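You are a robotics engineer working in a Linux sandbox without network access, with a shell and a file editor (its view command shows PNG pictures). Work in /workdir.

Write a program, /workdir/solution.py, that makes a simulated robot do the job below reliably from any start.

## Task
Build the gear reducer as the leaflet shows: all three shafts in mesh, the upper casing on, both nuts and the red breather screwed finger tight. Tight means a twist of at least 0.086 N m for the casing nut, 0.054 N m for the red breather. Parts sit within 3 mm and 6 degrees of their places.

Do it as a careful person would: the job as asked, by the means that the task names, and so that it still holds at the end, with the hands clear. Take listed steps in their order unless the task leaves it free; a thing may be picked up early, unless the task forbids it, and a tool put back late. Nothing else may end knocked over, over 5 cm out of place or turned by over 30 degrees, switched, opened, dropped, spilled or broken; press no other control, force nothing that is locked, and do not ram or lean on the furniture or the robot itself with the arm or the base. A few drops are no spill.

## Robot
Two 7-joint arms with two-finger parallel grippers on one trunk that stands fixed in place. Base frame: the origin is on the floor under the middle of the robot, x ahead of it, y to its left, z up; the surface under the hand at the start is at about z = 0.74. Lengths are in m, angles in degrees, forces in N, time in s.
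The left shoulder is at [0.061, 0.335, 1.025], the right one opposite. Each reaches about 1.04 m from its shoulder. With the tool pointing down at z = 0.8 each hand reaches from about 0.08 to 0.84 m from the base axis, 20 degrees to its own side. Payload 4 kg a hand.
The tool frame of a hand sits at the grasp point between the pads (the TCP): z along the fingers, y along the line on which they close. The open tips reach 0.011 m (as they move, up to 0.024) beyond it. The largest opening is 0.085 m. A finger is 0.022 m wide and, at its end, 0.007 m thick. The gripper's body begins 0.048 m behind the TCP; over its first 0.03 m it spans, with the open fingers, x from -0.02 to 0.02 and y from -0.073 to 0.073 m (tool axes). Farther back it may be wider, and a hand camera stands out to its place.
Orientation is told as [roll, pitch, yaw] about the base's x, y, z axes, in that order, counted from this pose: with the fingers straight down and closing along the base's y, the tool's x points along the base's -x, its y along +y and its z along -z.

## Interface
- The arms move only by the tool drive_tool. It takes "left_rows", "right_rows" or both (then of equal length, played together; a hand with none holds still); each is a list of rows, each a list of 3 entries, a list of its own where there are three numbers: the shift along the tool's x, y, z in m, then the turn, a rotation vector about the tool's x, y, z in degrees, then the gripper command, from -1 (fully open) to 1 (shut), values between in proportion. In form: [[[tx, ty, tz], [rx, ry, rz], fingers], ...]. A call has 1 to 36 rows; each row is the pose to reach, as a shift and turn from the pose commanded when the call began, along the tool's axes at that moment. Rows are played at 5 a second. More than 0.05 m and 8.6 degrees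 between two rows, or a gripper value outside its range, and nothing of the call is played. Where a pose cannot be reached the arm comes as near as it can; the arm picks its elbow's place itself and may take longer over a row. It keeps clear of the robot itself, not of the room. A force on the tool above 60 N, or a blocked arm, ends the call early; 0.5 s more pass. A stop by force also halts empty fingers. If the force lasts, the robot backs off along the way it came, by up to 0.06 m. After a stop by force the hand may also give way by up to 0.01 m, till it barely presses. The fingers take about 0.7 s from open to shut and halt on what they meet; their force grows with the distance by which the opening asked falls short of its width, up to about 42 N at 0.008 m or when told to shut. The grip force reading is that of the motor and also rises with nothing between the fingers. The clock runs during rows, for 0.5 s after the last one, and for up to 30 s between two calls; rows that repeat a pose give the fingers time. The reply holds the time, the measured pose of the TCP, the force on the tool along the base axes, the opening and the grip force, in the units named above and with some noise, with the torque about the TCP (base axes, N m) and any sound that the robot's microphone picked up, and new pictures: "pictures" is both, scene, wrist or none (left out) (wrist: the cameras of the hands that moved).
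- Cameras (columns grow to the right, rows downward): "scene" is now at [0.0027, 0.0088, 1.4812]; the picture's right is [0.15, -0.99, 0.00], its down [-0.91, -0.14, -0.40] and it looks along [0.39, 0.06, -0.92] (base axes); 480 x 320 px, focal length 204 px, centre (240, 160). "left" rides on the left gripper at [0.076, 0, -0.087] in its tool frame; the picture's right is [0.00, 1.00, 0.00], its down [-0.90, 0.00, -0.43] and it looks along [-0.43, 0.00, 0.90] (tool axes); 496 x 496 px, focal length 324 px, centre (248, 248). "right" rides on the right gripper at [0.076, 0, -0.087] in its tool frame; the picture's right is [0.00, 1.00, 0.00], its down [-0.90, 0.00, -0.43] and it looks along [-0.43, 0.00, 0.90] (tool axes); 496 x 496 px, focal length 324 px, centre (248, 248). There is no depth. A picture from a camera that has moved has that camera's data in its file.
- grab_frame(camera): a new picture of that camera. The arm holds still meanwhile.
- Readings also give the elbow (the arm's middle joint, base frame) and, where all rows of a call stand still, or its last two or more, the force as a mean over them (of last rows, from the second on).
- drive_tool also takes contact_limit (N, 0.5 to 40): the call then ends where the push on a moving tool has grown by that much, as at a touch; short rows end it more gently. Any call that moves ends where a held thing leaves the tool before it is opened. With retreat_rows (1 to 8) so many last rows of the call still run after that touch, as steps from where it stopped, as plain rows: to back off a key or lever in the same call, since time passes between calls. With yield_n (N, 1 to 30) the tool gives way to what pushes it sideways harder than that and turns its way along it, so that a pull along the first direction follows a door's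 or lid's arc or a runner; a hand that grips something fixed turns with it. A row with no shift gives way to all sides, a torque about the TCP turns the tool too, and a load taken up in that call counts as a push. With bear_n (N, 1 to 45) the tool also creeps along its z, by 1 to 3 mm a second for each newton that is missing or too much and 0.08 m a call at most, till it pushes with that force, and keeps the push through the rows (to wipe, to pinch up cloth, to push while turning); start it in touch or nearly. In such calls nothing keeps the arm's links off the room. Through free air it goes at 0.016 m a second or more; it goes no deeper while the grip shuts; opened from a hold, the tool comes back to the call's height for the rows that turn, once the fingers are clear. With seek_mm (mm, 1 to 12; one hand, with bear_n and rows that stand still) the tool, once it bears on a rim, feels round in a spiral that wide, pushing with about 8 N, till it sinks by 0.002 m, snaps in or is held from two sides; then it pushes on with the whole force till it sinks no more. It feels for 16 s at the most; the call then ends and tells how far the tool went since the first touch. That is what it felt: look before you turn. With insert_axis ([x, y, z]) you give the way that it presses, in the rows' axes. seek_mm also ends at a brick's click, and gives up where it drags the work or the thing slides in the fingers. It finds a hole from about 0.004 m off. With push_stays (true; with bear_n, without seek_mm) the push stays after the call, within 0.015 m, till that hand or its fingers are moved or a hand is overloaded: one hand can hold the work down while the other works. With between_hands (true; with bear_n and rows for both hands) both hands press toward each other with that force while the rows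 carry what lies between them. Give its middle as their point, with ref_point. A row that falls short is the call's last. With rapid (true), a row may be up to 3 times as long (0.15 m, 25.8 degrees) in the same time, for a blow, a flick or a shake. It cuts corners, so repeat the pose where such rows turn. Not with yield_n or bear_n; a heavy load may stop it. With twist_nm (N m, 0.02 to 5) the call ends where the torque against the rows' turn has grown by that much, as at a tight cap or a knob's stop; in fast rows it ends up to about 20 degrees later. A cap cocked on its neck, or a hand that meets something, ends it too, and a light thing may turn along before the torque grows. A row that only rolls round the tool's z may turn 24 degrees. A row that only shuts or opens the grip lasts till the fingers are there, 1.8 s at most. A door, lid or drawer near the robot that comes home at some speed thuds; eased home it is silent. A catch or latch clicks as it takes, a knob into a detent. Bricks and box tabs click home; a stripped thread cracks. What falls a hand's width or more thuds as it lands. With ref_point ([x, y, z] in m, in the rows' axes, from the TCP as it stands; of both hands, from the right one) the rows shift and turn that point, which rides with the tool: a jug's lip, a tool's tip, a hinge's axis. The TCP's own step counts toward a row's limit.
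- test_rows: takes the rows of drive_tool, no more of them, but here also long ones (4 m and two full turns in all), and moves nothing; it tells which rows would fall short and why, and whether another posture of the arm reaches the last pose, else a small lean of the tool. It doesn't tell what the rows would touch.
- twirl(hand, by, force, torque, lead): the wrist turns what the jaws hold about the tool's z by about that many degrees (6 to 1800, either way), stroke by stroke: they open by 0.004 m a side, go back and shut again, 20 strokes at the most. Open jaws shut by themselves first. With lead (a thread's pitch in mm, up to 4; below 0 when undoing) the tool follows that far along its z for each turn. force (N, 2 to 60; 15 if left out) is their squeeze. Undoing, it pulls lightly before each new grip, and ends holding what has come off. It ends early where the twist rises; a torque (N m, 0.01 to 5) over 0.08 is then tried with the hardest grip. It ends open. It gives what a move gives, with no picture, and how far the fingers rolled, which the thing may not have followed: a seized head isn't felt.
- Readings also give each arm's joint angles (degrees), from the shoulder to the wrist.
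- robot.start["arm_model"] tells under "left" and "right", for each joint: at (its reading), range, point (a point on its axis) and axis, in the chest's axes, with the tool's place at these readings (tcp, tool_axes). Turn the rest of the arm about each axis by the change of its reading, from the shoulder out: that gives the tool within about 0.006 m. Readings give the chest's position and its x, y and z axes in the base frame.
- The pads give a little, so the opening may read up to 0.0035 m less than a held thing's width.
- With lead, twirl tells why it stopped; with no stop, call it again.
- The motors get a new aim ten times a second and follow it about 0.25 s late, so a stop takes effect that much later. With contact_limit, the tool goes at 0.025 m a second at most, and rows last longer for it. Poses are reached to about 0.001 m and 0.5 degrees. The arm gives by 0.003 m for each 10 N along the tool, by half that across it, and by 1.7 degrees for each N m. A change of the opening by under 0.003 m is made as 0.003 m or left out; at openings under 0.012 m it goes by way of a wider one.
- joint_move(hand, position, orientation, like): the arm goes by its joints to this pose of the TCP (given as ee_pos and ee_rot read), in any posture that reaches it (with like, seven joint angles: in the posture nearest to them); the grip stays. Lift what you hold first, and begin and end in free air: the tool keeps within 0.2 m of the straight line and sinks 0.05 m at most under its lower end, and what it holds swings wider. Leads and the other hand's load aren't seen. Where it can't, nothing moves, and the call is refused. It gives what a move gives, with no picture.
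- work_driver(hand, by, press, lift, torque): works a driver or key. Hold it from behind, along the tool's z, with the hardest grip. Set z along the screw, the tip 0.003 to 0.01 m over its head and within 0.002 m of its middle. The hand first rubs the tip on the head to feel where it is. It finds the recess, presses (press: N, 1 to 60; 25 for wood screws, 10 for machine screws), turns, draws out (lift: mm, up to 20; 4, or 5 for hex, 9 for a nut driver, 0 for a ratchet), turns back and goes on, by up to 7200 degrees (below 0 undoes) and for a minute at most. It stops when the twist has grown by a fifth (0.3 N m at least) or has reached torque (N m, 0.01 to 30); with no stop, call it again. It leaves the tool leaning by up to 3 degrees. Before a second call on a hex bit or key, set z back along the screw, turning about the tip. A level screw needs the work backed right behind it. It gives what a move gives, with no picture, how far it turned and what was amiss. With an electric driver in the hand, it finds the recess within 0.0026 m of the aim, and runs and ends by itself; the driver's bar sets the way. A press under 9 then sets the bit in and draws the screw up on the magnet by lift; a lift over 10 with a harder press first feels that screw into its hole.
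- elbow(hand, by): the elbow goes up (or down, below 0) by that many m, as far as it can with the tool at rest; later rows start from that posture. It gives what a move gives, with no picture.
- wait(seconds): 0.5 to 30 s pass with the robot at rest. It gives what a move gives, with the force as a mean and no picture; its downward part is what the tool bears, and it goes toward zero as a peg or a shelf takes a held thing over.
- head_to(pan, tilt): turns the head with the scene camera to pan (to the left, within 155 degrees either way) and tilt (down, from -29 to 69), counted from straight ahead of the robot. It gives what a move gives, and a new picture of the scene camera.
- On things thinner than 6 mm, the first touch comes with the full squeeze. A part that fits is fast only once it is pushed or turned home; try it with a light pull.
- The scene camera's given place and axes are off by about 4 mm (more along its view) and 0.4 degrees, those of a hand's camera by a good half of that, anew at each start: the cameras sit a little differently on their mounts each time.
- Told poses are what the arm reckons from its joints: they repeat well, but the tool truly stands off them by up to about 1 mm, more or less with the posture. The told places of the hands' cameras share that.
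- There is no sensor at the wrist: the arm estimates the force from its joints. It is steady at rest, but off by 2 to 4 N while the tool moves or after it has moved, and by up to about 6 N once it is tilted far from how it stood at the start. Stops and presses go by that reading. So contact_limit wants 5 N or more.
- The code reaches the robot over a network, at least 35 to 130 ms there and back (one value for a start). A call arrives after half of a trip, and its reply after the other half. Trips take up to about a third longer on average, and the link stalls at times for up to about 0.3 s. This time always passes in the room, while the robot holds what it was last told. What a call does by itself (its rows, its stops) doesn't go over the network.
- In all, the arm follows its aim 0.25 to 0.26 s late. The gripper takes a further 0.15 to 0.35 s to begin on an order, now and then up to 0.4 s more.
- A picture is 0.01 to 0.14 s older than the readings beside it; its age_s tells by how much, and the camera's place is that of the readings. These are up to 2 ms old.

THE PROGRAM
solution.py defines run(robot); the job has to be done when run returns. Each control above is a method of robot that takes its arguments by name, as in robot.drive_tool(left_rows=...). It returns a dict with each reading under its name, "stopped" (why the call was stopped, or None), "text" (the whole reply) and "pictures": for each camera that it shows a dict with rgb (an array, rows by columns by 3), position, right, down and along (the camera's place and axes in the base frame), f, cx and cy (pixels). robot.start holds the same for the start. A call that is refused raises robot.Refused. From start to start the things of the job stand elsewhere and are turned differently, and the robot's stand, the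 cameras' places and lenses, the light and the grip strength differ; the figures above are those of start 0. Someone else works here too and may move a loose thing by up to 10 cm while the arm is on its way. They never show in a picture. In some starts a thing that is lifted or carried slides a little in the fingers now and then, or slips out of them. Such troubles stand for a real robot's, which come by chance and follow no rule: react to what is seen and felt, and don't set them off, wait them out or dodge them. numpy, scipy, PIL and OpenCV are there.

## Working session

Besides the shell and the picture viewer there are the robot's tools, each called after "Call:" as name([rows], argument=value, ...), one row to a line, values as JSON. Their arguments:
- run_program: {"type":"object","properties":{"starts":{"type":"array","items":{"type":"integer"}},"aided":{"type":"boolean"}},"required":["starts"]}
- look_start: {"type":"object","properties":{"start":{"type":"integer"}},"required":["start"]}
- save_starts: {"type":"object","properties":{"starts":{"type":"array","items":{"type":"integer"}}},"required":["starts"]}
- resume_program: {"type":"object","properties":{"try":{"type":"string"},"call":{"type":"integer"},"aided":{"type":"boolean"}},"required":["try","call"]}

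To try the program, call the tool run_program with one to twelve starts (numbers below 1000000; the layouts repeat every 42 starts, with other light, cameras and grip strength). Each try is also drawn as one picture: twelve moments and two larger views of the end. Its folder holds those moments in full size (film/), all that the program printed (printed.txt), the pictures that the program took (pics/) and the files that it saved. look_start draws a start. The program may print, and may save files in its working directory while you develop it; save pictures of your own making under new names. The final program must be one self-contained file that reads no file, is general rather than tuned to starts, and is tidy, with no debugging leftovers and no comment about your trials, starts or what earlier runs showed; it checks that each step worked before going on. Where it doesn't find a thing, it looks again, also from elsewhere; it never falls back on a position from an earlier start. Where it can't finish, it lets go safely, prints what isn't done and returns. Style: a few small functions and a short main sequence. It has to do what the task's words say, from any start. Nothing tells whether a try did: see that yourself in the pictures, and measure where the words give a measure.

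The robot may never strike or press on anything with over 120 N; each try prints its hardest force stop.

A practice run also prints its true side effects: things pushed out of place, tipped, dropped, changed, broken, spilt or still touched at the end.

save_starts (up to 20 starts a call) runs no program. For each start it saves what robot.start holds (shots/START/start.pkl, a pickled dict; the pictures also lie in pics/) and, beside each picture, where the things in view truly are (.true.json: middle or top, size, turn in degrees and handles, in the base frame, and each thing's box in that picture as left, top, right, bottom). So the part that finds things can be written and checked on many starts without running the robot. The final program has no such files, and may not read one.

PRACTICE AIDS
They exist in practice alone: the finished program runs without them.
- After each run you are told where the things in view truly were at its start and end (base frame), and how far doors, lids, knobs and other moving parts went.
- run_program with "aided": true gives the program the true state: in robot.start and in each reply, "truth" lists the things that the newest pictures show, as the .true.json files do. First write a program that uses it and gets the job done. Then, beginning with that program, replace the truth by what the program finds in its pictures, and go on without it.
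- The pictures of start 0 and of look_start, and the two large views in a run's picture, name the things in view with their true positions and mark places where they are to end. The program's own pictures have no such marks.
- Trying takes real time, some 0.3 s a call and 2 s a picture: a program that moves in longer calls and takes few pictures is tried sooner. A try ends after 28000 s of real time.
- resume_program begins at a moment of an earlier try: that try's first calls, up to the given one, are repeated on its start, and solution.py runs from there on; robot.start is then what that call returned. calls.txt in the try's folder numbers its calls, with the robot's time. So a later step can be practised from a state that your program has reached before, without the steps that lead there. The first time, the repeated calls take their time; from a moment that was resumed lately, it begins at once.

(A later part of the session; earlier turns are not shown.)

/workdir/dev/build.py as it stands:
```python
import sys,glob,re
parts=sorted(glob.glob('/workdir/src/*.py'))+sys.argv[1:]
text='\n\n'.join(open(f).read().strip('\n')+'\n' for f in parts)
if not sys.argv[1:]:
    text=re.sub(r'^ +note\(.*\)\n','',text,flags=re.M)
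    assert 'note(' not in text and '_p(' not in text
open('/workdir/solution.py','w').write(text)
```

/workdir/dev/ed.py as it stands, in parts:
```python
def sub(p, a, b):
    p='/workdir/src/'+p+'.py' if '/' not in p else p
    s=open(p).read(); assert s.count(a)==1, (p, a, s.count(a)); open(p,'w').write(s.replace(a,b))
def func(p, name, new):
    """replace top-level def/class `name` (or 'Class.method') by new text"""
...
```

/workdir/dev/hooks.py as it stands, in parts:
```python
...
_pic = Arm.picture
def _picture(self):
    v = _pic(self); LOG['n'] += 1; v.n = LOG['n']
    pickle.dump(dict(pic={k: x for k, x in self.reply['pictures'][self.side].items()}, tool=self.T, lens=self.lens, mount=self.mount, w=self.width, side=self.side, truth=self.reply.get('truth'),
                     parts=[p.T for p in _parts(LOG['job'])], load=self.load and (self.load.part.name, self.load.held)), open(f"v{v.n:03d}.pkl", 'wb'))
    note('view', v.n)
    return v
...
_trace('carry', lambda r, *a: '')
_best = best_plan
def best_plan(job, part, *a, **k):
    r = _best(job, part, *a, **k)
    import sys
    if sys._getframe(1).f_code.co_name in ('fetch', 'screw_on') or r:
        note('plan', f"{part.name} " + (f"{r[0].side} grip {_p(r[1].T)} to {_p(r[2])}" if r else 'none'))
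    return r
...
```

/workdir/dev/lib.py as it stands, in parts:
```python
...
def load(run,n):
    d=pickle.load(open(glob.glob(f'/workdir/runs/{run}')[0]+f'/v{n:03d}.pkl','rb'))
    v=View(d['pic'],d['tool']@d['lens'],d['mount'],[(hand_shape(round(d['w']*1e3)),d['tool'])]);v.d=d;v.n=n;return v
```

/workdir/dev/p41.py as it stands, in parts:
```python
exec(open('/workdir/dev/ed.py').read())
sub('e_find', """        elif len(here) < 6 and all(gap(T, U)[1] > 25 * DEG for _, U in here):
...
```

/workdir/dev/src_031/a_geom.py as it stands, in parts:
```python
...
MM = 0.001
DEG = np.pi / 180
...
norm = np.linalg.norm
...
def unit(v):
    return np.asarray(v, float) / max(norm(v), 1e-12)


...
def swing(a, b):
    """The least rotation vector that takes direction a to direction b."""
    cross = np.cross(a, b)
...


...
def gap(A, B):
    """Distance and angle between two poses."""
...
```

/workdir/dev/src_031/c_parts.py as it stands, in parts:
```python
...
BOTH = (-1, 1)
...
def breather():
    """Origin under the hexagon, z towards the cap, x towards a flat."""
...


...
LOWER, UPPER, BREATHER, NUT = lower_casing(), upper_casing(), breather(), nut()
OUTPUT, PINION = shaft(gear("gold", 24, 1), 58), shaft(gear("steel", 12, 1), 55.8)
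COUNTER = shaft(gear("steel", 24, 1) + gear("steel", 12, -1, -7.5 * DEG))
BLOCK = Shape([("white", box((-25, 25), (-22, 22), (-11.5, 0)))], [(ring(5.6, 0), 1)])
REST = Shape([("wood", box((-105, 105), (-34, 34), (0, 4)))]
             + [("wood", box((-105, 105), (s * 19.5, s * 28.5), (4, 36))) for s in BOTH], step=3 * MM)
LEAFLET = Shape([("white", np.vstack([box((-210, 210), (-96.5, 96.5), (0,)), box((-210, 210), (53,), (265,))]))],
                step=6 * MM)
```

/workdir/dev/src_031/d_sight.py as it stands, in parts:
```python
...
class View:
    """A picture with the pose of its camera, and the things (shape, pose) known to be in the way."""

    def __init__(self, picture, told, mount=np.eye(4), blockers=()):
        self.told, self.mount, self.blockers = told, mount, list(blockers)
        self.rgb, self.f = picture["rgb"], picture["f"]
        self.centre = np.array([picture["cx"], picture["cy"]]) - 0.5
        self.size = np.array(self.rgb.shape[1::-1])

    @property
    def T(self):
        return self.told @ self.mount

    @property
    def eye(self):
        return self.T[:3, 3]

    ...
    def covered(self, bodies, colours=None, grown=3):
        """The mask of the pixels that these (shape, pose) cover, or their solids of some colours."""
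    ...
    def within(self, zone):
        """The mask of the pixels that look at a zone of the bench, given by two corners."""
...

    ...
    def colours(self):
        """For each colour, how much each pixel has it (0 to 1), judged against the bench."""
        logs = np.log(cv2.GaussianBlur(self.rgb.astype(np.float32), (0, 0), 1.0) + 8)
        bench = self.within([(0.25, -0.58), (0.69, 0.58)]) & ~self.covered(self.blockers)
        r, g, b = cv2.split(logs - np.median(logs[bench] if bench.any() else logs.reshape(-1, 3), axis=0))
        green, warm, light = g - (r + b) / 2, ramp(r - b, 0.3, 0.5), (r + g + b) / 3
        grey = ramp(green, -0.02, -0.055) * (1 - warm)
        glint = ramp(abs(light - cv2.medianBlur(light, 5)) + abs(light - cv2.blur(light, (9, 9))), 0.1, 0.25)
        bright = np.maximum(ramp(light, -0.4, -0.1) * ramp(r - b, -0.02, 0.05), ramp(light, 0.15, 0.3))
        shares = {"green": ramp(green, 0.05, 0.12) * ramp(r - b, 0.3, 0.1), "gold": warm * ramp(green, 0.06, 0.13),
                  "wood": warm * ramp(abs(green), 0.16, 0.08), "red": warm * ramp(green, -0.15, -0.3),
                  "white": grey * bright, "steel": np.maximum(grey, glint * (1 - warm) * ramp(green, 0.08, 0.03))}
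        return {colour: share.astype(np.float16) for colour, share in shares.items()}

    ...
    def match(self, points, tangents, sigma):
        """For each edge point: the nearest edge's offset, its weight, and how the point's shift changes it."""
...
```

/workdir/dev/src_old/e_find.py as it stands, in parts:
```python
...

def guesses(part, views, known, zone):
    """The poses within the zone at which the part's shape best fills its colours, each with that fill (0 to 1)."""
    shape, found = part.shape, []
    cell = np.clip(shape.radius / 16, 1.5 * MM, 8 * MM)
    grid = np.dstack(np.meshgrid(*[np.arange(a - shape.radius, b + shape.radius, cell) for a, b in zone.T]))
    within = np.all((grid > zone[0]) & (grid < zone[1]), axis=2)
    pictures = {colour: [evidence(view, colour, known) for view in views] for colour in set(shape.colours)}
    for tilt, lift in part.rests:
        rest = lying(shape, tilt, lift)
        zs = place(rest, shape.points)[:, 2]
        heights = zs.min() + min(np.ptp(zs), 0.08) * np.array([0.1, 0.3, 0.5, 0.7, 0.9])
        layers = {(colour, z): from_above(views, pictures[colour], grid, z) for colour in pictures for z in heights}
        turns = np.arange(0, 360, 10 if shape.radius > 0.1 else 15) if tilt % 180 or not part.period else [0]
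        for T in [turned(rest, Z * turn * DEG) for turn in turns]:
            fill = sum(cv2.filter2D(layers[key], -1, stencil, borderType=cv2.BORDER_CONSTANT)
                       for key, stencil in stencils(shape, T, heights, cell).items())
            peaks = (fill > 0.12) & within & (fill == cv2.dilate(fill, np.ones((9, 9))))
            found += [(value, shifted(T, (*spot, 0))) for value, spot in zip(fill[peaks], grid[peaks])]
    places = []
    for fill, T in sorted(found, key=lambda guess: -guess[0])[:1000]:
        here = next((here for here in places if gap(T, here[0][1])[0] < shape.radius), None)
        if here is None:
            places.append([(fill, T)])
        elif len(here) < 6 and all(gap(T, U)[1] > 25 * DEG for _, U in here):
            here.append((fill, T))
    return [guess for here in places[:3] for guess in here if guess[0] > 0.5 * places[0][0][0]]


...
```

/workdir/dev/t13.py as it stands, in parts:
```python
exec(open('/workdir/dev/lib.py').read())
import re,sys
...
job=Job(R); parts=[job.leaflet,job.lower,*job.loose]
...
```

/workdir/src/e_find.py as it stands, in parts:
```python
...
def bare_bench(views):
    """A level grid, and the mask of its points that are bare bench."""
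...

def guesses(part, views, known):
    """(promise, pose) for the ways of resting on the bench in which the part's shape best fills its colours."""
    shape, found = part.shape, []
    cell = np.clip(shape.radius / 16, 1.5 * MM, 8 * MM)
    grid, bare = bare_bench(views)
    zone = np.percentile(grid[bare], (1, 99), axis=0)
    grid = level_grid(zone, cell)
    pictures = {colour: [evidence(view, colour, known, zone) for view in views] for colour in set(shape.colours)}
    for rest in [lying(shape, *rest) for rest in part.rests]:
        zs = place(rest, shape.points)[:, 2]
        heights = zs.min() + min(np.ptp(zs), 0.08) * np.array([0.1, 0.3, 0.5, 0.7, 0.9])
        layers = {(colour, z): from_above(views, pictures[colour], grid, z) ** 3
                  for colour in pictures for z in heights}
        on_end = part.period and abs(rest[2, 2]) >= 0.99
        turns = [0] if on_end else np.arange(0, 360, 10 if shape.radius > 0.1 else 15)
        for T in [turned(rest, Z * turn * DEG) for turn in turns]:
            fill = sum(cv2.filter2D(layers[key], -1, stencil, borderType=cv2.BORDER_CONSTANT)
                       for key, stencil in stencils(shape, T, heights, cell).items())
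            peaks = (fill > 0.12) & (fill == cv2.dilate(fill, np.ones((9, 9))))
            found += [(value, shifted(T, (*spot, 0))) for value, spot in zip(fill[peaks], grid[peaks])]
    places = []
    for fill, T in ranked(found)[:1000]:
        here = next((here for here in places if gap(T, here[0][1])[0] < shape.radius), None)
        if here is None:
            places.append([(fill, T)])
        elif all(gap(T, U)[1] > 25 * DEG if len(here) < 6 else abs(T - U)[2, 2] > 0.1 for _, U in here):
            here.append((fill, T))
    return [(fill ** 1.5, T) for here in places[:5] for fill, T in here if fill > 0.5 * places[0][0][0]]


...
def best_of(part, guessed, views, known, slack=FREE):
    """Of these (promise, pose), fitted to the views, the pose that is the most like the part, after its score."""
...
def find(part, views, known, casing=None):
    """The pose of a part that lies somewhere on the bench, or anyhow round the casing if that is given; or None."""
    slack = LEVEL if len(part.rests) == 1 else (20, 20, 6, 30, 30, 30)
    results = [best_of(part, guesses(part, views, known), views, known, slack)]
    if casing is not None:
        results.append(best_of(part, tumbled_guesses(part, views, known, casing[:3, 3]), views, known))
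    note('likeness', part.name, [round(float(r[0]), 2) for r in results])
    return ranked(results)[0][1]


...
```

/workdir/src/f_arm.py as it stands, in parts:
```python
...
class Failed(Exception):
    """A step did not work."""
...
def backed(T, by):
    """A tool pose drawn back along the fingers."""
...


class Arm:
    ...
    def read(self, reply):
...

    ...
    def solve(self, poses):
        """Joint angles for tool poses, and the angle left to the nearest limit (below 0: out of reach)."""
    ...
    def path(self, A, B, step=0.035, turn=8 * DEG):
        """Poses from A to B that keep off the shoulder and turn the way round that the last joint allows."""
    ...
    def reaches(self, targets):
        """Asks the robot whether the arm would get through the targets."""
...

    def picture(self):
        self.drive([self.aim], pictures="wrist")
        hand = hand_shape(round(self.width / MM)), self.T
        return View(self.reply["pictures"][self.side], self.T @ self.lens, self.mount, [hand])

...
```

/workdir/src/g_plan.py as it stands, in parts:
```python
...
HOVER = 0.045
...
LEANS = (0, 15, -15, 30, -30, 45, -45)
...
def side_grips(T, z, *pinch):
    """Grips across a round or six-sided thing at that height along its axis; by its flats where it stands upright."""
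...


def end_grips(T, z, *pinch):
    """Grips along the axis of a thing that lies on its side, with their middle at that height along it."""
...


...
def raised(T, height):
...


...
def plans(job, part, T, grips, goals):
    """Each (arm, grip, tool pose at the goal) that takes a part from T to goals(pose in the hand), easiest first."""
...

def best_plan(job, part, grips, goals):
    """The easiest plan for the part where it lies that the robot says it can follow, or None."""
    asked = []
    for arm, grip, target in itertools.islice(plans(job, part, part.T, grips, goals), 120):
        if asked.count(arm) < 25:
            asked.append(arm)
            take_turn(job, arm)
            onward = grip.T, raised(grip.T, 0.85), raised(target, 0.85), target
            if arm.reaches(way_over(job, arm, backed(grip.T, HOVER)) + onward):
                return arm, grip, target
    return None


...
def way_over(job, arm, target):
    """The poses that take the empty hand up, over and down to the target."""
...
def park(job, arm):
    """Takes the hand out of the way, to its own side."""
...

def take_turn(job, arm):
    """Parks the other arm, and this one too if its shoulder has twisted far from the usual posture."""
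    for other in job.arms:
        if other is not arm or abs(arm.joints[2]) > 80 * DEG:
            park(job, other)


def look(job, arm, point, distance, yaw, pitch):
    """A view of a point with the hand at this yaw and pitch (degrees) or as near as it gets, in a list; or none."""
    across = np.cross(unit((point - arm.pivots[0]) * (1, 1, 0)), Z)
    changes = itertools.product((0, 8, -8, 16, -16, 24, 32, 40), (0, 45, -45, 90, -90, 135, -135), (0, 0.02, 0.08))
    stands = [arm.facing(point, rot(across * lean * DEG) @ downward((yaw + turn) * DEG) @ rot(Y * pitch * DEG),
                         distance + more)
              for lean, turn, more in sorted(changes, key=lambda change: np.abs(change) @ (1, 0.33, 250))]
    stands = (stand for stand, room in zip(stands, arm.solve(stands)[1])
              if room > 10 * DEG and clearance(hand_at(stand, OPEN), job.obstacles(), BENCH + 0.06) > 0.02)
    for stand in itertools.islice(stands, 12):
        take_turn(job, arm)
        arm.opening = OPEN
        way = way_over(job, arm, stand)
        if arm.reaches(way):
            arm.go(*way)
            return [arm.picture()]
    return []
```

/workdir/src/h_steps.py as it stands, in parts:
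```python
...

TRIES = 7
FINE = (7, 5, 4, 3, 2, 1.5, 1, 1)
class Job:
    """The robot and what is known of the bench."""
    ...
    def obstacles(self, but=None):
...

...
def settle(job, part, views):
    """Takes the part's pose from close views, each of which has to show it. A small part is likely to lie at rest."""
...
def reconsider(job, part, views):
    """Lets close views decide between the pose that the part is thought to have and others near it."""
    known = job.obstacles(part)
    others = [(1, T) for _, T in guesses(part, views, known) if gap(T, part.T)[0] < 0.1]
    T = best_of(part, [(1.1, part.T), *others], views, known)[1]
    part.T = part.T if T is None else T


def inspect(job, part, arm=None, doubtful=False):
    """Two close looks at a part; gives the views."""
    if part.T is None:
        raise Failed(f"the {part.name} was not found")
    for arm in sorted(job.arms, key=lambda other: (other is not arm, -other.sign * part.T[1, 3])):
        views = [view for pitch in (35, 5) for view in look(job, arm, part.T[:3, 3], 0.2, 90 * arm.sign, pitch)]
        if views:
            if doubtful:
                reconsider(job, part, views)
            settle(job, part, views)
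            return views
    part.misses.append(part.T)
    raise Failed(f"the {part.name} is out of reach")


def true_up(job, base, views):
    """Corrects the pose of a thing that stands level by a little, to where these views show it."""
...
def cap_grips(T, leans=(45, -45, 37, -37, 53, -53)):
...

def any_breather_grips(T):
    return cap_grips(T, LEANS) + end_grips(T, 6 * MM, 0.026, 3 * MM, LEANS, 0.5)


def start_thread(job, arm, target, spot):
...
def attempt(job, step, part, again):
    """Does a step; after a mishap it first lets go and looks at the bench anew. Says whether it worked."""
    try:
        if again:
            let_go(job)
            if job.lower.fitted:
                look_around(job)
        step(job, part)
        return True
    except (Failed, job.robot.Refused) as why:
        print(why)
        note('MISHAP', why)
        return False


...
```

View /workdir/dev/m.png

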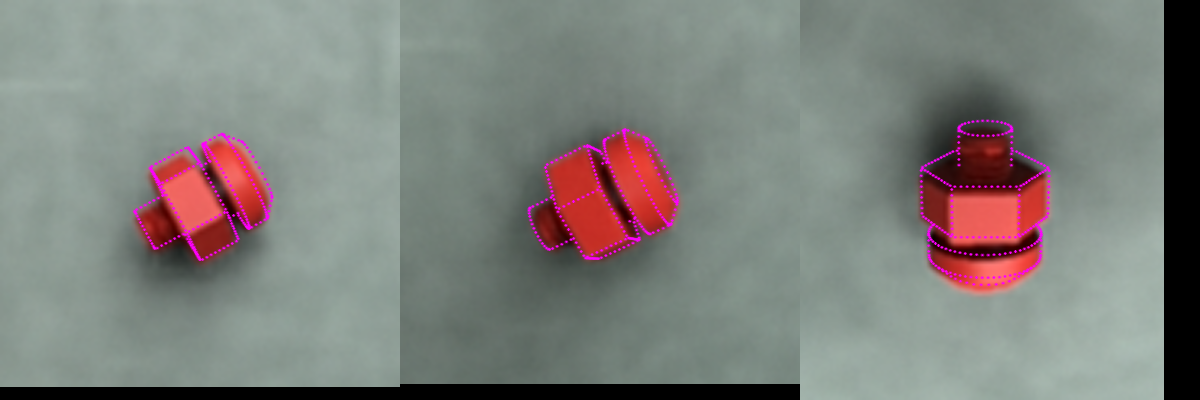

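```bash
cd /workdir; python3 - <<'EOF'
import pickle,glob,collections
d=pickle.load(open('/workdir/runs/033_start96/v201.pkl','rb'))
print([(t['name'],t['centre'],t['size']) for t in d['truth']])
names=collections.Counter()
for f in glob.glob('/workdir/runs/03[1-3]_*/v0[01]*.pkl'):
    for t in pickle.load(open(f,'rb'))['truth'] or []: names[t['name']]+=1
print(names)
exec(open('/workdir/dev/ed.py').read())
sub('d_sight','''    """A picture with the pose of its camera, and the things (shape, pose) known to be in the way."""

    def __init__(self, picture, told, mount=np.eye(4), blockers=()):
        self.told, self.mount, self.blockers = told, mount, list(blockers)
''','''    """A picture with the pose of its camera, and the things (shape, pose) known to be in the way or on the bench."""

    def __init__(self, picture, told, mount=np.eye(4), blockers=(), known=()):
        self.told, self.mount, self.blockers, self.known = told, mount, list(blockers), list(known)
''')
sub('d_sight','''& ~self.covered(self.blockers)
        r, g, b = cv2.split(logs - np.median(logs[bench] if bench.any() else logs.reshape(-1, 3), axis=0))
''','''& free
        r, g, b = cv2.split(logs - np.median(logs[bench if bench.mean() > 0.05 else free], axis=0))
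''')
sub('d_sight','''        bench = self.within(''','''        free = ~self.covered(self.blockers + self.known)
        bench = self.within(''')
sub('f_arm','''    def picture(self):''','''    def picture(self, known=()):''')
sub('f_arm','self.mount, [hand])','self.mount, [hand], known)')
sub('g_plan','return [arm.picture()]','return [arm.picture(job.obstacles())]')
sub('e_find','''def guesses(part, views, known):
    """(promise, pose) for the ways of resting on the bench in which the part's shape best fills its colours."""
''','''def guesses(part, views, known, zone):
    """(promise, pose) for the ways of resting in a zone of the bench in which the part best fills its colours."""
''')
sub('e_find','''    grid, bare = bare_bench(views)
    zone = np.percentile(grid[bare], (1, 99), axis=0)
''','')
sub('e_find','''    results = [best_of(part, guesses(part, views, known), views, known, slack)]
''','''    grid, bare = bare_bench(views)
    zone = np.percentile(grid[bare], (1, 99), axis=0)
    results = [best_of(part, guesses(part, views, known, zone), views, known, slack)]
''')
sub('h_steps','''    known = job.obstacles(part)
    others = [(1, T) for _, T in guesses(part, views, known) if gap(T, part.T)[0] < 0.1]
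''','''    known, zone = job.obstacles(part), part.T[:2, 3] + np.outer(BOTH, (1, 1)) * (0.1 + part.shape.radius)
    others = [(1, T) for _, T in guesses(part, views, known, zone) if gap(T, part.T)[0] < 0.1]
''')
func('h_steps','inspect','''def inspect(job, part, arm=None, doubtful=False):
    """Two close looks at a part, with this arm or the nearer one, else with the other; gives the views."""
    if part.T is None:
        raise Failed(f"the {part.name} was not found")
    views = []
    for arm in sorted(job.arms, key=lambda other: (other is not arm, -other.sign * part.T[1, 3])):
        if len(views) < 2:
            views += [view for pitch in (35, 5) for view in look(job, arm, part.T[:3, 3], 0.2, 90 * arm.sign, pitch)]
    if not views:
        part.misses.append(part.T)
        raise Failed(f"the {part.name} is out of reach")
    if doubtful:
        reconsider(job, part, views)
    settle(job, part, views)
    return views
''')
func('g_plan','best_plan','''def best_plan(job, part, grips, goals):
    """The easiest plan for the part where it lies that never straightens the wrist and is in reach; or None."""
    asked = []
    for arm, grip, target in itertools.islice(plans(job, part, part.T, grips, goals), 120):
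        over = raised(grip.T, 0.85), raised(target, 0.85)
        if asked.count(arm) < 25 and arm.solve(arm.path(*over, 0.05, 15 * DEG))[1].min() > 0:
            asked.append(arm)
            take_turn(job, arm)
            if arm.reaches([*way_over(job, arm, backed(grip.T, HOVER)), grip.T, *over, target]):
                return arm, grip, target
    return None
''')
func('g_plan','take_turn','''def take_turn(job, arm):
    """Parks the other arm, and this one too if its shoulder has twisted far or its wrist has flipped over."""
    for other in job.arms:
        if other is not arm or abs(arm.joints[2]) > 80 * DEG or arm.joints[5] < 0:
            park(job, other)
''')
func('h_steps','any_breather_grips','''def any_breather_grips(T):
    from_above = side_grips(T, 10.5 * MM, 0.02, 4 * MM, LEANS[:3])
    return from_above + cap_grips(T, LEANS[3:]) + end_grips(T, 6 * MM, 0.026, 3 * MM, LEANS, 0.5)
''')
sub('h_steps','from_above = side_grips','steep = side_grips'); sub('h_steps','return from_above + cap','return steep + cap')
sub('h_steps','TRIES = 7','TRIES = 12')
sub('h_steps','''    except (Failed, job.robot.Refused) as why:
        print(why)
        note''','''    except (Failed, job.robot.Refused, ValueError, IndexError) as why:
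        print(why)
        note''')
sub('/workdir/dev/hooks.py','''def _picture(self):
    v = _pic(self);''','''def _picture(self, *a):
    v = _pic(self, *a);''')
sub('/workdir/dev/lib.py',''',d['tool'])]);v.d=d''',''',d['tool'])],[(s,T) for s,T in zip([LEAFLET,LOWER,UPPER,REST,BLOCK,OUTPUT,PINION,COUNTER,BREATHER,NUT,NUT],d['parts']) if T is not None]);v.d=d''')
EOF
grep -n "def colours" -A 9 src/d_sight.py; ls dev/*.py; cat dev/t13.py
```

```text
[('output shaft', [0.595, -0.095, 0.794], [0.064, 0.086, 0.064]), ('countershaft', [0.58, -0.05, 0.794], [0.064, 0.057, 0.064]), ('pinion shaft', [0.566, -0.005, 0.794], [0.034, 0.084, 0.034]), ('upper casing', [0.58, -0.058, 0.818], [0.228, 0.066, 0.048]), ('red breather', [0.623, -0.373, 0.75], [0.022, 0.02, 0.026]), ('plug block', [0.545, -0.38, 0.746], [0.05, 0.044, 0.012]), ('breathers carton', [1.03, -0.57, 0.765], [0.11, 0.08, 0.05])]
Counter({'casing nut': 471, 'output shaft': 342, 'countershaft': 342, 'pinion shaft': 342, 'upper casing': 342, 'plug block': 331, 'red breather': 299, 'shaft rest': 260, 'leaflet': 120, 'bearings carton': 37, 'breathers carton': 36})
67:    def colours(self):
68-        """For each colour, how much each pixel has it (0 to 1), judged against the bench."""
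69-        logs = np.log(cv2.GaussianBlur(self.rgb.astype(np.float32), (0, 0), 1.0) + 8)
70-        free = ~self.covered(self.blockers + self.known)
71-        bench = self.within([(0.25, -0.58), (0.69, 0.58)]) & free
72-        r, g, b = cv2.split(logs - np.median(logs[bench if bench.mean() > 0.05 else free], axis=0))
73-        green, warm, light = g - (r + b) / 2, ramp(r - b, 0.3, 0.5), (r + g + b) / 3
74-        grey = ramp(green, -0.02, -0.055) * (1 - warm)
75-        glint = ramp(abs(light - cv2.medianBlur(light, 5)) + abs(light - cv2.blur(light, (9, 9))), 0.1, 0.25)
76-        bright = np.maximum(ramp(light, -0.4, -0.1) * ramp(r - b, -0.02, 0.05), ramp(light, 0.15, 0.3))
dev/aided.py
dev/b1.py
dev/b2.py
dev/ba.py
dev/base.py
dev/build.py
dev/c1.py
dev/cl.py
dev/col.py
dev/core.py
dev/d1.py
dev/d2.py
dev/d3.py
dev/det.py
dev/drop.py
dev/e1.py
dev/e2.py
dev/e3.py
dev/e4.py
dev/e5.py
dev/e6.py
dev/e7.py
dev/e8.py
dev/ed.py
dev/f1.py
dev/f2.py
dev/f3.py
dev/f4.py
dev/g1.py
dev/g2.py
dev/g3.py
dev/gt.py
dev/hooks.py
dev/lib.py
dev/main1.py
dev/main2.py
dev/mc.py
dev/models.py
dev/mont.py
dev/o1.py
dev/o2.py
dev/o3.py
dev/o4.py
dev/p1.py
dev/p2.py
dev/p3.py
dev/p30.py
dev/p31.py
dev/p32.py
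dev/p33.py
dev/p34.py
dev/p35.py
dev/p36.py
dev/p37.py
dev/p38.py
dev/p39.py
dev/p4.py
dev/p40.py
dev/p41.py
dev/p5.py
dev/pk.py
dev/q1.py
dev/r1.py
dev/reg.py
dev/rss.py
dev/s.py
dev/sc.py
dev/sheet.py
dev/slips.py
dev/t1.py
dev/t10.py
dev/t11.py
dev/t12.py
dev/t13.py
dev/t2.py
dev/t3.py
dev/t30.py
dev/t31.py
dev/t32.py
dev/t33.py
dev/t34.py
dev/t35.py
dev/t4.py
dev/t5.py
dev/t6.py
dev/t7.py
dev/t8.py
dev/t9.py
dev/t_ik.py
dev/tab.py
dev/tri.py
dev/vm.py
dev/w1.py
dev/x_tw.py
exec(open('/workdir/dev/lib.py').read())
import re,sys
# replays every settle of a small part with the present code and compares with the truth
def note(*a): pass
st=pickle.load(open('/workdir/runs/026_start43/state1.pkl','rb'))
class R: start=st['start']
job=Job(R); parts=[job.leaflet,job.lower,*job.loose]
_l=lock_on; S=[]
def lock_on(*a,**k):
    r=_l(*a,**k); S.append(round(float(r[1].mean()),2)); return r
for f in sorted(glob.glob(f'/workdir/runs/{sys.argv[1]}/log.txt')):
    run=f.split('/')[-2]; seen=set()
    for l in open(f):
        m=re.match(r'# settle (casing nut|red breather) v\[(\d+), (\d+)\] \[([^]]*)\] z\[([^]]*)\] x\[([^]]*)\]',l)
        if not m or m.group(2) in seen: continue
        seen.add(m.group(2))
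        p0,z,x=[np.array(eval(m.group(k))) for k in (4,5,6)]
        if abs(z[2])>0.97: continue
        V=[load(run,int(m.group(k))) for k in (2,3)]
        for p,T in zip(parts,V[1].d['parts']): p.T=T
        part=min([p for p in parts if p.name==m.group(1) and p.T is not None],key=lambda p:norm(p.T[:3,3]-p0/1e3))
        Rm=np.column_stack([x,np.cross(z,x),z]); u,_,vt=np.linalg.svd(Rm); part.T=pose(p0/1e3,u@vt)
        S.clear()
        try: settle(job,part,V)
        except Failed as e: print(run,m.group(2),'FAILED',S); continue
        mid=place(part.T,(0,0,0.0059 if part is job.breather else 0))
        tr=[np.array(t['centre']) for v in V for t in v.d['truth'] if t['name']==part.name]
        e=min((mid-t for t in tr),key=norm) if tr else np.full(3,np.nan)
        print(run,m.group(2),part.name[:3],'zz',z[2],'->',round(part.T[2,2],2),S,np.round(e*1e3,1))
```

```bash
cd /workdir; nproc; cat > dev/t36.py <<'EOF'
exec(open('/workdir/dev/lib.py').read())
import re,sys
# replays reconsider+settle of handled parts
def note(*a): pass
st=pickle.load(open('/workdir/runs/026_start43/state1.pkl','rb'))
class R: start=st['start']
job=Job(R); parts=[job.leaflet,job.lower,*job.loose]
for d in sys.argv[1:]:
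    run=d.split('/')[-1]; want=None; started=False
    for l in open(d+'/log.txt'):
        started|=l.startswith('# STEP 2 ')
        m=re.match(r'# (find|relay) (casing nut|red breather|output shaft|countershaft|pinion shaft|upper casing) ',l)
        if m and started: want=m[2]
        m=re.match(r'# settle (.*) v\[(\d+), (\d+)\] \[([^]]*)\] z\[([^]]*)\]',l)
        if not m or m[1]!=want: continue
        want=None; p0,z=np.array(eval(m[4]))/1e3,np.array(eval(m[5]))
        V=[load(run,int(m[k])) for k in (2,3)]
        for p,T in zip(parts,V[1].d['parts']): p.T=T
        part=min([p for p in parts if p.name==m[1] and p.T is not None],key=lambda p:norm(p.T[:3,3]-p0))
        t=time.time()
        try: reconsider(job,part,V); settle(job,part,V); out=''
        except Failed as e: out='FAILED'
        a=norm(swing(unit(z),part.T[:3,2]))/DEG
        print(run,m[2],part.name,f'{norm(part.T[:3,3]-p0)*1e3:.1f}mm {min(a,180-a) if part.shape is NUT else a:.0f}d {time.time()-t:.0f}s',out,flush=True)
EOF
ls -d runs/029_* runs/03[1-3]_* | OMP_NUM_THREADS=1 xargs -P 4 -n 2 python3 dev/t36.py > dev/t36.out 2>&1; wc -l dev/t36.out; awk '{split($0,a," "); for(i=1;i<=NF;i++) if($i ~ /mm$/){d=$i+0; g=$(i+1)+0} if(d>1.5||g>4||/FAILED|Error/) print}' dev/t36.out
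python3 - <<'EOF'
exec(open('/workdir/dev/lib.py').read())
def note(*a): pass
st=pickle.load(open('/workdir/runs/033_start96/state1.pkl','rb'))
class R: start=st['start']
job=Job(R); parts=[job.leaflet,job.lower,*job.loose]
V=[load('033_start96',n) for n in (257,258)]
for p,T in zip(parts,V[1].d['parts']): p.T=T
reconsider(job,job.breather,V); settle(job,job.breather,V); print(job.breather.T.round(3))
EOF
```

```text
2
57 dev/t36.out
[[-0.068  0.177 -0.982  0.693]
 [-0.012 -0.984 -0.176 -0.1  ]
 [-0.998 -0.     0.07   0.749]
 [ 0.     0.     0.     1.   ]]
```

```bash
cd /workdir; ls runs | grep -E '^03[1-3]_' | OMP_NUM_THREADS=1 timeout 570 xargs -P 2 -n 9 python3 dev/reg.py 2>&1 | cut -c1-260; python3 dev/build.py dev/hooks.py; python3 -c "import solution"; cp -r src dev/src_034
```

```text
031_start68 38s upper 0mm 0d 0.68 | shaft 0mm 0d 0.51 | plug 0mm 0d 0.68 | output 0mm 0d 0.39 | pinion 0mm 0d 0.46 | countershaft 0mm 0d 0.47 | red 0mm 0d 0.46 | casing 1mm 6d 0.6 | casing 1mm 7d 0.47
032_start92 38s upper 0mm 0d 0.67 | shaft 0mm 0d 0.53 | plug 0mm 0d 0.78 | output 0mm 0d 0.41 | pinion 0mm 0d 0.43 | countershaft 0mm 0d 0.38 | red 0mm 0d 0.45 | casing 1mm 3d 0.55 | casing 1mm 8d 0.52
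032_start93 39s upper 0mm 0d 0.42 | shaft 0mm 0d 0.5 | plug 0mm 0d 0.66 | output 0mm 0d 0.36 | pinion 0mm 0d 0.42 | countershaft 0mm 0d 0.43 | red 0mm 0d 0.42 | casing 1mm 4d 0.6 | casing 2mm 4d 0.54
031_start84 40s upper 0mm 0d 0.67 | shaft 0mm 0d 0.5 | plug 0mm 0d 0.66 | output 0mm 0d 0.39 | pinion 0mm 0d 0.45 | countershaft 0mm 0d 0.41 | red 0mm 0d 0.45 | casing 0mm 3d 0.51 | casing 1mm 1d 0.5
032_start94 40s upper 0mm 0d 0.66 | shaft 0mm 0d 0.51 | plug 0mm 0d 0.74 | output 0mm 0d 0.35 | pinion 0mm 0d 0.43 | countershaft 0mm 0d 0.37 | red 0mm 0d 0.49 | casing 1mm 3d 0.58 | casing 1mm 5d 0.57
031_start85 39s upper 0mm 0d 0.68 | shaft 0mm 0d 0.52 | plug 0mm 0d 0.71 | output 0mm 0d 0.42 | pinion 0mm 0d 0.45 | countershaft 0mm 0d 0.43 | red 0mm 0d 0.42 | casing 1mm 3d 0.68 | casing 1mm 6d 0.54
033_start100 40s upper 0mm 0d 0.67 | shaft 0mm 0d 0.56 | plug 0mm 0d 0.65 | output 0mm 0d 0.41 | pinion 0mm 0d 0.46 | countershaft 0mm 0d 0.42 | red 0mm 0d 0.46 | casing 1mm 5d 0.52 | casing 1mm 3d 0.5
031_start86 46s upper 0mm 0d 0.64 | shaft 0mm 0d 0.54 | plug 0mm 0d 0.54 | output 0mm 0d 0.38 | pinion 0mm 0d 0.49 | countershaft 0mm 0d 0.43 | red 0mm 0d 0.49 | casing 0mm 8d 0.52 | casing 0mm 3d 0.53
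033_start95 39s upper 0mm 0d 0.68 | shaft 0mm 0d 0.51 | plug 0mm 0d 0.72 | output 0mm 0d 0.4 | pinion 0mm 0d 0.4 | countershaft 0mm 0d 0.46 | red 0mm 0d 0.47 | casing 1mm 2d 0.55 | casing 1mm 7d 0.55
031_start87 40s upper 0mm 0d 0.64 | shaft 0mm 0d 0.55 | plug 0mm 0d 0.62 | output 0mm 0d 0.42 | pinion 0mm 0d 0.41 | countershaft 0mm 0d 0.44 | red 0mm 0d 0.48 | casing 2mm 3d 0.5 | casing 1mm 9d 0.42
033_start96 40s upper 0mm 0d 0.63 | shaft 0mm 0d 0.51 | plug 0mm 0d 0.6 | output 0mm 0d 0.4 | pinion 0mm 0d 0.42 | countershaft 0mm 0d 0.47 | red 0mm 0d 0.46 | casing 1mm 7d 0.55 | casing 0mm 4d 0.52
031_start88 40s upper 0mm 0d 0.66 | shaft 0mm 0d 0.53 | plug 0mm 0d 0.58 | output 0mm 0d 0.43 | pinion 0mm 0d 0.45 | countershaft 0mm 0d 0.4 | red 0mm 0d 0.45 | casing 1mm 1d 0.56 | casing 1mm 1d 0.54
033_start97 38s upper 0mm 0d 0.67 | shaft 0mm 0d 0.52 | plug 0mm 0d 0.79 | output 0mm 0d 0.39 | pinion 0mm 0d 0.43 | countershaft 0mm 0d 0.37 | red 0mm 0d 0.48 | casing 0mm 3d 0.65 | casing 1mm 3d 0.51
032_start89 44s upper 0mm 0d 0.68 | shaft 0mm 0d 0.58 | plug 0mm 0d 0.74 | output 0mm 0d 0.41 | pinion 0mm 0d 0.5 | countershaft 0mm 0d 0.42 | red 0mm 0d 0.47 | casing 1mm 6d 0.53 | casing 1mm 3d 0.55
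033_start98 40s upper 0mm 0d 0.65 | shaft 0mm 0d 0.48 | plug 0mm 0d 0.69 | output 0mm 0d 0.3 | pinion 0mm 0d 0.38 | countershaft 0mm 0d 0.31 | red 0mm 0d 0.41 | casing 0mm 3d 0.55 | casing 0mm 2d 0.42
032_start90 39s upper 0mm 0d 0.41 | shaft 0mm 0d 0.51 | plug 0mm 0d 0.72 | output 0mm 0d 0.37 | pinion 0mm 0d 0.45 | countershaft 0mm 0d 0.37 | red 0mm 0d 0.45 | casing 1mm 1d 0.57 | casing 1mm 2d 0.46
033_start99 39s upper 0mm 0d 0.68 | shaft 0mm 0d 0.52 | plug 0mm 0d 0.78 | output 0mm 0d 0.41 | pinion 0mm 0d 0.44 | countershaft 0mm 0d 0.5 | red 0mm 0d 0.45 | casing 1mm 3d 0.68 | casing 0mm 6d 0.51
032_start91 38s upper 0mm 0d 0.67 | shaft 0mm 0d 0.51 | plug 0mm 0d 0.78 | output 0mm 0d 0.41 | pinion 0mm 0d 0.41 | countershaft 0mm 0d 0.42 | red 0mm 0d 0.45 | casing 1mm 2d 0.62 | casing 1mm 1d 0.55
```

Call:
run_program(starts=[96,99,101,102,103,104], aided=true)

```text
start 96: the program ran to its end; ended at 1608 s after 667 calls; force stops 0; side effects: none; picture: runs/034_start96/film.png
truly, at the start (base frame, m): output shaft middle [0.745, -0.1, 0.762], turned -130.0 degrees; countershaft middle [0.513, 0.006, 0.772], turned 83.0 degrees; pinion shaft middle [0.581, 0.275, 0.782], turned -127.0 degrees; upper casing middle [0.717, -0.418, 0.764], turned -40.0 degrees; casing nut middle [0.515, -0.434, 0.745], turned 160.0 degrees; casing nut middle [0.69, -0.214, 0.745], turned -123.0 degrees; red breather middle [0.476, -0.131, 0.75], turned 71.0 degrees; shaft rest middle [0.545, 0.204, 0.758], turned -127.0 degrees; plug block middle [0.545, -0.38, 0.746], turned -90.0 degrees
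truly, at the end (base frame, m): upper casing middle [0.58, -0.058, 0.818], turned -90.0 degrees; plug block middle [0.545, -0.38, 0.746], turned -90.0 degrees
the left arm: stopped in row 12 (left hand): the held thing left the tool
the right arm: stopped in row 5 (right hand): the held thing left the tool
the right arm: stopped in row 9 (right hand): the held thing left the tool
The gear reducer is built.

start 99: the program ran to its end; ended at 1254 s after 457 calls; force stops 0; side effects: none; picture: runs/034_start99/film.png
truly, at the start (base frame, m): output shaft middle [0.394, 0.076, 0.762], turned 128.0 degrees; countershaft middle [0.667, 0.471, 0.772], turned 108.0 degrees; pinion shaft middle [0.679, 0.379, 0.782], turned -119.0 degrees; upper casing middle [0.656, -0.283, 0.764], turned -66.0 degrees; casing nut middle [0.437, -0.136, 0.745], turned 28.0 degrees; casing nut middle [0.678, -0.095, 0.745], turned 179.0 degrees; red breather middle [0.429, -0.245, 0.75], turned -24.0 degrees; plug block middle [0.495, -0.28, 0.746], turned -90.0 degrees; shaft rest middle [0.653, 0.304, 0.758], turned -119.0 degrees
truly, at the end (base frame, m): upper casing middle [0.53, 0.042, 0.818], turned -90.0 degrees; plug block middle [0.495, -0.28, 0.746], turned -90.0 degrees
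the casing nut is not where it was
The gear reducer is built.

start 101: the program ran to its end; ended at 1792 s after 760 calls; force stops 0; side effects: none; picture: runs/034_start101/film.png
truly, at the start (base frame, m): output shaft middle [0.718, 0.05, 0.762], turned 68.0 degrees; countershaft middle [0.666, 0.403, 0.772], turned -49.0 degrees; pinion shaft middle [0.555, 0.3, 0.782], turned -69.0 degrees; upper casing middle [0.639, -0.406, 0.764], turned -85.0 degrees; casing nut middle [0.449, 0.093, 0.745], turned 3.0 degrees; casing nut middle [0.419, -0.057, 0.745], turned 66.0 degrees; red breather middle [0.573, -0.241, 0.75], turned 65.0 degrees; shaft rest middle [0.595, 0.232, 0.758], turned -69.0 degrees; plug block middle [0.545, -0.38, 0.746], turned -90.0 degrees
truly, at the end (base frame, m): upper casing middle [0.58, -0.058, 0.818], turned -90.0 degrees; plug block middle [0.546, -0.381, 0.746], turned -90.0 degrees
the right arm: stopped in row 5 (right hand): the held thing left the tool
the right arm: stopped in row 9 (right hand): the held thing left the tool
the right arm: stopped in row 15 (right hand): the held thing left the tool
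The gear reducer is built.

start 102: the program ran to its end; ended at 1573 s after 639 calls; force stops 0; side effects: none; picture: runs/034_start102/film.png
truly, at the start (base frame, m): output shaft middle [0.58, 0.162, 0.762], turned -139.0 degrees; countershaft middle [0.295, 0.078, 0.772], turned 21.0 degrees; pinion shaft middle [0.425, 0.477, 0.782], turned -105.0 degrees; upper casing middle [0.493, -0.193, 0.764], turned -88.0 degrees; casing nut middle [0.663, -0.1, 0.745], turned 47.0 degrees; casing nut middle [0.586, 0.086, 0.745], turned 14.0 degrees; red breather middle [0.272, -0.035, 0.75], turned -103.0 degrees; shaft rest middle [0.418, 0.398, 0.758], turned -105.0 degrees; plug block middle [0.395, -0.23, 0.746], turned -90.0 degrees; leaflet middle [0.759, 0.18, 0.873], turned -85.0 degrees
truly, at the end (base frame, m): output shaft middle [0.445, 0.055, 0.794], turned -90.0 degrees; pinion shaft middle [0.416, 0.145, 0.794], turned -90.0 degrees; upper casing middle [0.43, 0.092, 0.818], turned -90.0 degrees; casing nut middle [0.43, 0.192, 0.821], turned 87.0 degrees; casing nut middle [0.43, -0.008, 0.821], turned 39.0 degrees; red breather middle [0.43, 0.078, 0.848], turned -33.0 degrees; shaft rest middle [0.418, 0.398, 0.758], turned -105.0 degrees
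the countershaft is not where it was
the right arm: stopped in row 10 (right hand): the held thing left the tool
the left arm: stopped in row 13 (left hand): the held thing left the tool
The gear reducer is built.

start 103: the program ran to its end; ended at 1287 s after 489 calls; force stops 0; side effects: none; picture: runs/034_start103/film.png
truly, at the start (base frame, m): output shaft middle [0.473, 0.188, 0.762], turned -149.0 degrees; countershaft middle [0.716, 0.312, 0.772], turned -176.0 degrees; pinion shaft middle [0.608, 0.404, 0.782], turned -95.0 degrees; upper casing middle [0.73, -0.346, 0.764], turned 101.0 degrees; casing nut middle [0.618, -0.123, 0.745], turned -14.0 degrees; casing nut middle [0.489, -0.29, 0.745], turned 98.0 degrees; red breather middle [0.718, 0.06, 0.75], turned -77.0 degrees; shaft rest middle [0.614, 0.325, 0.758], turned -95.0 degrees; plug block middle [0.545, -0.28, 0.746], turned -90.0 degrees
truly, at the end (base frame, m): upper casing middle [0.58, 0.041, 0.818], turned -90.0 degrees; red breather middle [0.58, 0.027, 0.848], turned -125.0 degrees
the countershaft is not where it was
The gear reducer is built.

start 104: the program ran to its end; ended at 1181 s after 396 calls; force stops 0; side effects: none; picture: runs/034_start104/film.png
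truly, at the start (base frame, m): output shaft middle [0.572, -0.126, 0.762], turned -154.0 degrees; countershaft middle [0.33, 0.205, 0.772], turned -12.0 degrees; pinion shaft middle [0.486, 0.318, 0.782], turned -101.0 degrees; upper casing middle [0.551, -0.322, 0.764], turned -176.0 degrees; casing nut middle [0.527, 0.019, 0.745], turned -6.0 degrees; casing nut middle [0.331, -0.134, 0.745], turned 94.0 degrees; red breather middle [0.54, -0.209, 0.75], turned 59.0 degrees; shaft rest middle [0.485, 0.239, 0.758], turned -101.0 degrees; plug block middle [0.395, -0.38, 0.746], turned -90.0 degrees; leaflet middle [0.762, -0.022, 0.873], turned -93.0 degrees
truly, at the end (base frame, m): output shaft middle [0.446, -0.095, 0.794], turned -90.0 degrees; pinion shaft middle [0.416, -0.005, 0.794], turned -90.0 degrees; upper casing middle [0.431, -0.058, 0.818], turned -90.0 degrees; casing nut middle [0.43, 0.042, 0.821], turned 143.0 degrees; red breather middle [0.431, -0.072, 0.848], turned -117.0 degrees; plug block middle [0.395, -0.379, 0.746], turned -90.0 degrees
The gear reducer is built.
```

Call:
run_program(starts=[105,106,107,108,109,110], aided=true)

```text
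start 105: the program ran to its end; ended at 2222 s after 1228 calls; force stops 0; side effects: none; picture: runs/035_start105/film.png
truly, at the start (base frame, m): output shaft middle [0.673, 0.114, 0.762], turned 54.0 degrees; countershaft middle [0.609, 0.001, 0.772], turned 88.0 degrees; pinion shaft middle [0.521, 0.237, 0.782], turned -85.0 degrees; upper casing middle [0.676, -0.412, 0.764], turned 111.0 degrees; casing nut middle [0.469, 0.077, 0.745], turned 90.0 degrees; casing nut middle [0.702, -0.241, 0.745], turned 98.0 degrees; red breather middle [0.473, -0.483, 0.75], turned 2.0 degrees; shaft rest middle [0.542, 0.161, 0.758], turned -85.0 degrees; plug block middle [0.495, -0.43, 0.746], turned -90.0 degrees
truly, at the end (base frame, m): upper casing middle [0.531, -0.108, 0.818], turned -90.0 degrees; red breather middle [0.473, -0.483, 0.75], turned 2.0 degrees; plug block middle [0.495, -0.43, 0.746], turned -90.0 degrees
the casing nut is not down on its seat
the fingers missed the casing nut
the fingers missed the casing nut
the right arm: stopped in row 4 (right hand): the held thing left the tool
the right arm: stopped in row 3 (right hand): the held thing left the tool
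the right arm: stopped in row 3 (right hand): the held thing left the tool
the left arm: stopped in row 3 (left hand): the held thing left the tool
the right arm: stopped in row 4 (right hand): the held thing left the tool
the right arm: stopped in row 3 (right hand): the held thing left the tool
the right arm: stopped in row 3 (right hand): the held thing left the tool
the right arm: stopped in row 4 (right hand): the held thing left the tool
the right arm: stopped in row 4 (right hand): the held thing left the tool
Not done: casing nut, red breather

start 106: the program ran to its end; ended at 1182 s after 401 calls; force stops 0; side effects: none; picture: runs/035_start106/film.png
truly, at the start (base frame, m): output shaft middle [0.585, 0.352, 0.762], turned -109.0 degrees; countershaft middle [0.313, 0.137, 0.772], turned 48.0 degrees; pinion shaft middle [0.363, 0.436, 0.782], turned -109.0 degrees; upper casing middle [0.595, -0.118, 0.764], turned 90.0 degrees; casing nut middle [0.478, -0.353, 0.745], turned 89.0 degrees; casing nut middle [0.291, -0.055, 0.745], turned 88.0 degrees; red breather middle [0.384, -0.135, 0.75], turned 47.0 degrees; plug block middle [0.395, -0.28, 0.746], turned -90.0 degrees; shaft rest middle [0.351, 0.358, 0.758], turned -109.0 degrees
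truly, at the end (base frame, m): output shaft middle [0.445, 0.005, 0.794], turned -90.0 degrees; pinion shaft middle [0.417, 0.095, 0.794], turned -90.0 degrees; upper casing middle [0.43, 0.042, 0.818], turned -90.0 degrees; casing nut middle [0.43, -0.058, 0.821], turned 149.0 degrees; red breather middle [0.43, 0.028, 0.848], turned -49.0 degrees; shaft rest middle [0.351, 0.358, 0.758], turned -109.0 degrees; plug block middle [0.395, -0.28, 0.746], turned -90.0 degrees
The gear reducer is built.

start 107: the program ran to its end; ended at 1300 s after 480 calls; force stops 0; side effects: none; picture: runs/035_start107/film.png
truly, at the start (base frame, m): output shaft middle [0.329, -0.081, 0.762], turned 22.0 degrees; countershaft middle [0.658, 0.27, 0.772], turned 124.0 degrees; pinion shaft middle [0.426, 0.279, 0.782], turned -68.0 degrees; upper casing middle [0.627, -0.119, 0.764], turned 64.0 degrees; casing nut middle [0.344, -0.216, 0.745], turned -33.0 degrees; casing nut middle [0.318, -0.027, 0.745], turned -160.0 degrees; red breather middle [0.305, -0.306, 0.75], turned -11.0 degrees; shaft rest middle [0.467, 0.212, 0.758], turned -68.0 degrees; plug block middle [0.445, -0.38, 0.746], turned -90.0 degrees
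truly, at the end (base frame, m): upper casing middle [0.48, -0.058, 0.818], turned -90.0 degrees; plug block middle [0.445, -0.38, 0.746], turned -90.0 degrees
the right arm: stopped in row 36 (right hand): the held thing left the tool
The gear reducer is built.

start 108: the program ran to its end; ended at 1293 s after 486 calls; force stops 0; side effects: none; picture: runs/035_start108/film.png
truly, at the start (base frame, m): output shaft middle [0.501, 0.305, 0.777], turned -58.0 degrees; countershaft middle [0.627, 0.108, 0.772], turned 150.0 degrees; pinion shaft middle [0.562, 0.404, 0.782], turned -104.0 degrees; upper casing middle [0.595, -0.174, 0.764], turned 175.0 degrees; casing nut middle [0.666, 0.032, 0.745], turned -2.0 degrees; red breather middle [0.371, -0.003, 0.75], turned 77.0 degrees; shaft rest middle [0.557, 0.325, 0.758], turned -104.0 degrees; plug block middle [0.445, -0.28, 0.746], turned -90.0 degrees; leaflet middle [0.838, 0.174, 0.873], turned -102.0 degrees
truly, at the end (base frame, m): upper casing middle [0.48, 0.042, 0.818], turned -90.0 degrees; red breather middle [0.48, 0.028, 0.848], turned 1.0 degrees; shaft rest middle [0.557, 0.325, 0.758], turned -104.0 degrees; plug block middle [0.445, -0.28, 0.746], turned -90.0 degrees
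the output shaft is not where it was
The gear reducer is built.

start 109: the program ran to its end; ended at 2074 s after 902 calls; force stops 0; side effects: none; picture: runs/035_start109/film.png
truly, at the start (base frame, m): output shaft middle [0.616, 0.329, 0.762], turned 135.0 degrees; countershaft middle [0.317, 0.118, 0.766], turned -162.0 degrees; pinion shaft middle [0.392, 0.487, 0.782], turned -73.0 degrees; upper casing middle [0.631, 0.02, 0.764], turned 92.0 degrees; casing nut middle [0.636, 0.185, 0.745], turned -75.0 degrees; red breather middle [0.351, 0.032, 0.75], turned 163.0 degrees; shaft rest middle [0.428, 0.416, 0.758], turned -73.0 degrees; plug block middle [0.445, -0.23, 0.746], turned -90.0 degrees
truly, at the end (base frame, m): upper casing middle [0.481, 0.092, 0.818], turned -90.0 degrees; red breather middle [0.48, 0.078, 0.848], turned -71.0 degrees; shaft rest middle [0.428, 0.416, 0.758], turned -73.0 degrees
the left arm: stopped in row 7 (left hand): the held thing left the tool
the left arm: stopped in row 7 (left hand): the held thing left the tool
the left arm: stopped in row 32 (left hand): the held thing left the tool
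the left arm: stopped in row 27 (left hand): the held thing left the tool
the left arm: stopped in row 17 (left hand): the held thing left the tool
the left arm: stopped in row 11 (left hand): the held thing left the tool
The gear reducer is built.

start 110: the program ran to its end; ended at 1595 s after 617 calls; force stops 0; side effects: none; picture: runs/035_start110/film.png
truly, at the start (base frame, m): output shaft middle [0.621, 0.137, 0.762], turned 116.0 degrees; countershaft middle [0.476, 0.406, 0.772], turned -84.0 degrees; pinion shaft middle [0.508, 0.317, 0.782], turned -87.0 degrees; upper casing middle [0.658, -0.218, 0.764], turned 64.0 degrees; casing nut middle [0.422, 0.108, 0.745], turned -10.0 degrees; casing nut middle [0.629, 0.06, 0.745], turned 27.0 degrees; red breather middle [0.608, -0.369, 0.75], turned -24.0 degrees; shaft rest middle [0.526, 0.24, 0.758], turned -87.0 degrees; plug block middle [0.495, -0.38, 0.746], turned -90.0 degrees
truly, at the end (base frame, m): upper casing middle [0.53, -0.058, 0.818], turned -90.0 degrees; red breather middle [0.53, -0.072, 0.848], turned 175.0 degrees; plug block middle [0.495, -0.38, 0.746], turned -90.0 degrees
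the countershaft is not where it was
the right arm: stopped in row 21 (right hand): the held thing left the tool
The gear reducer is built.
```

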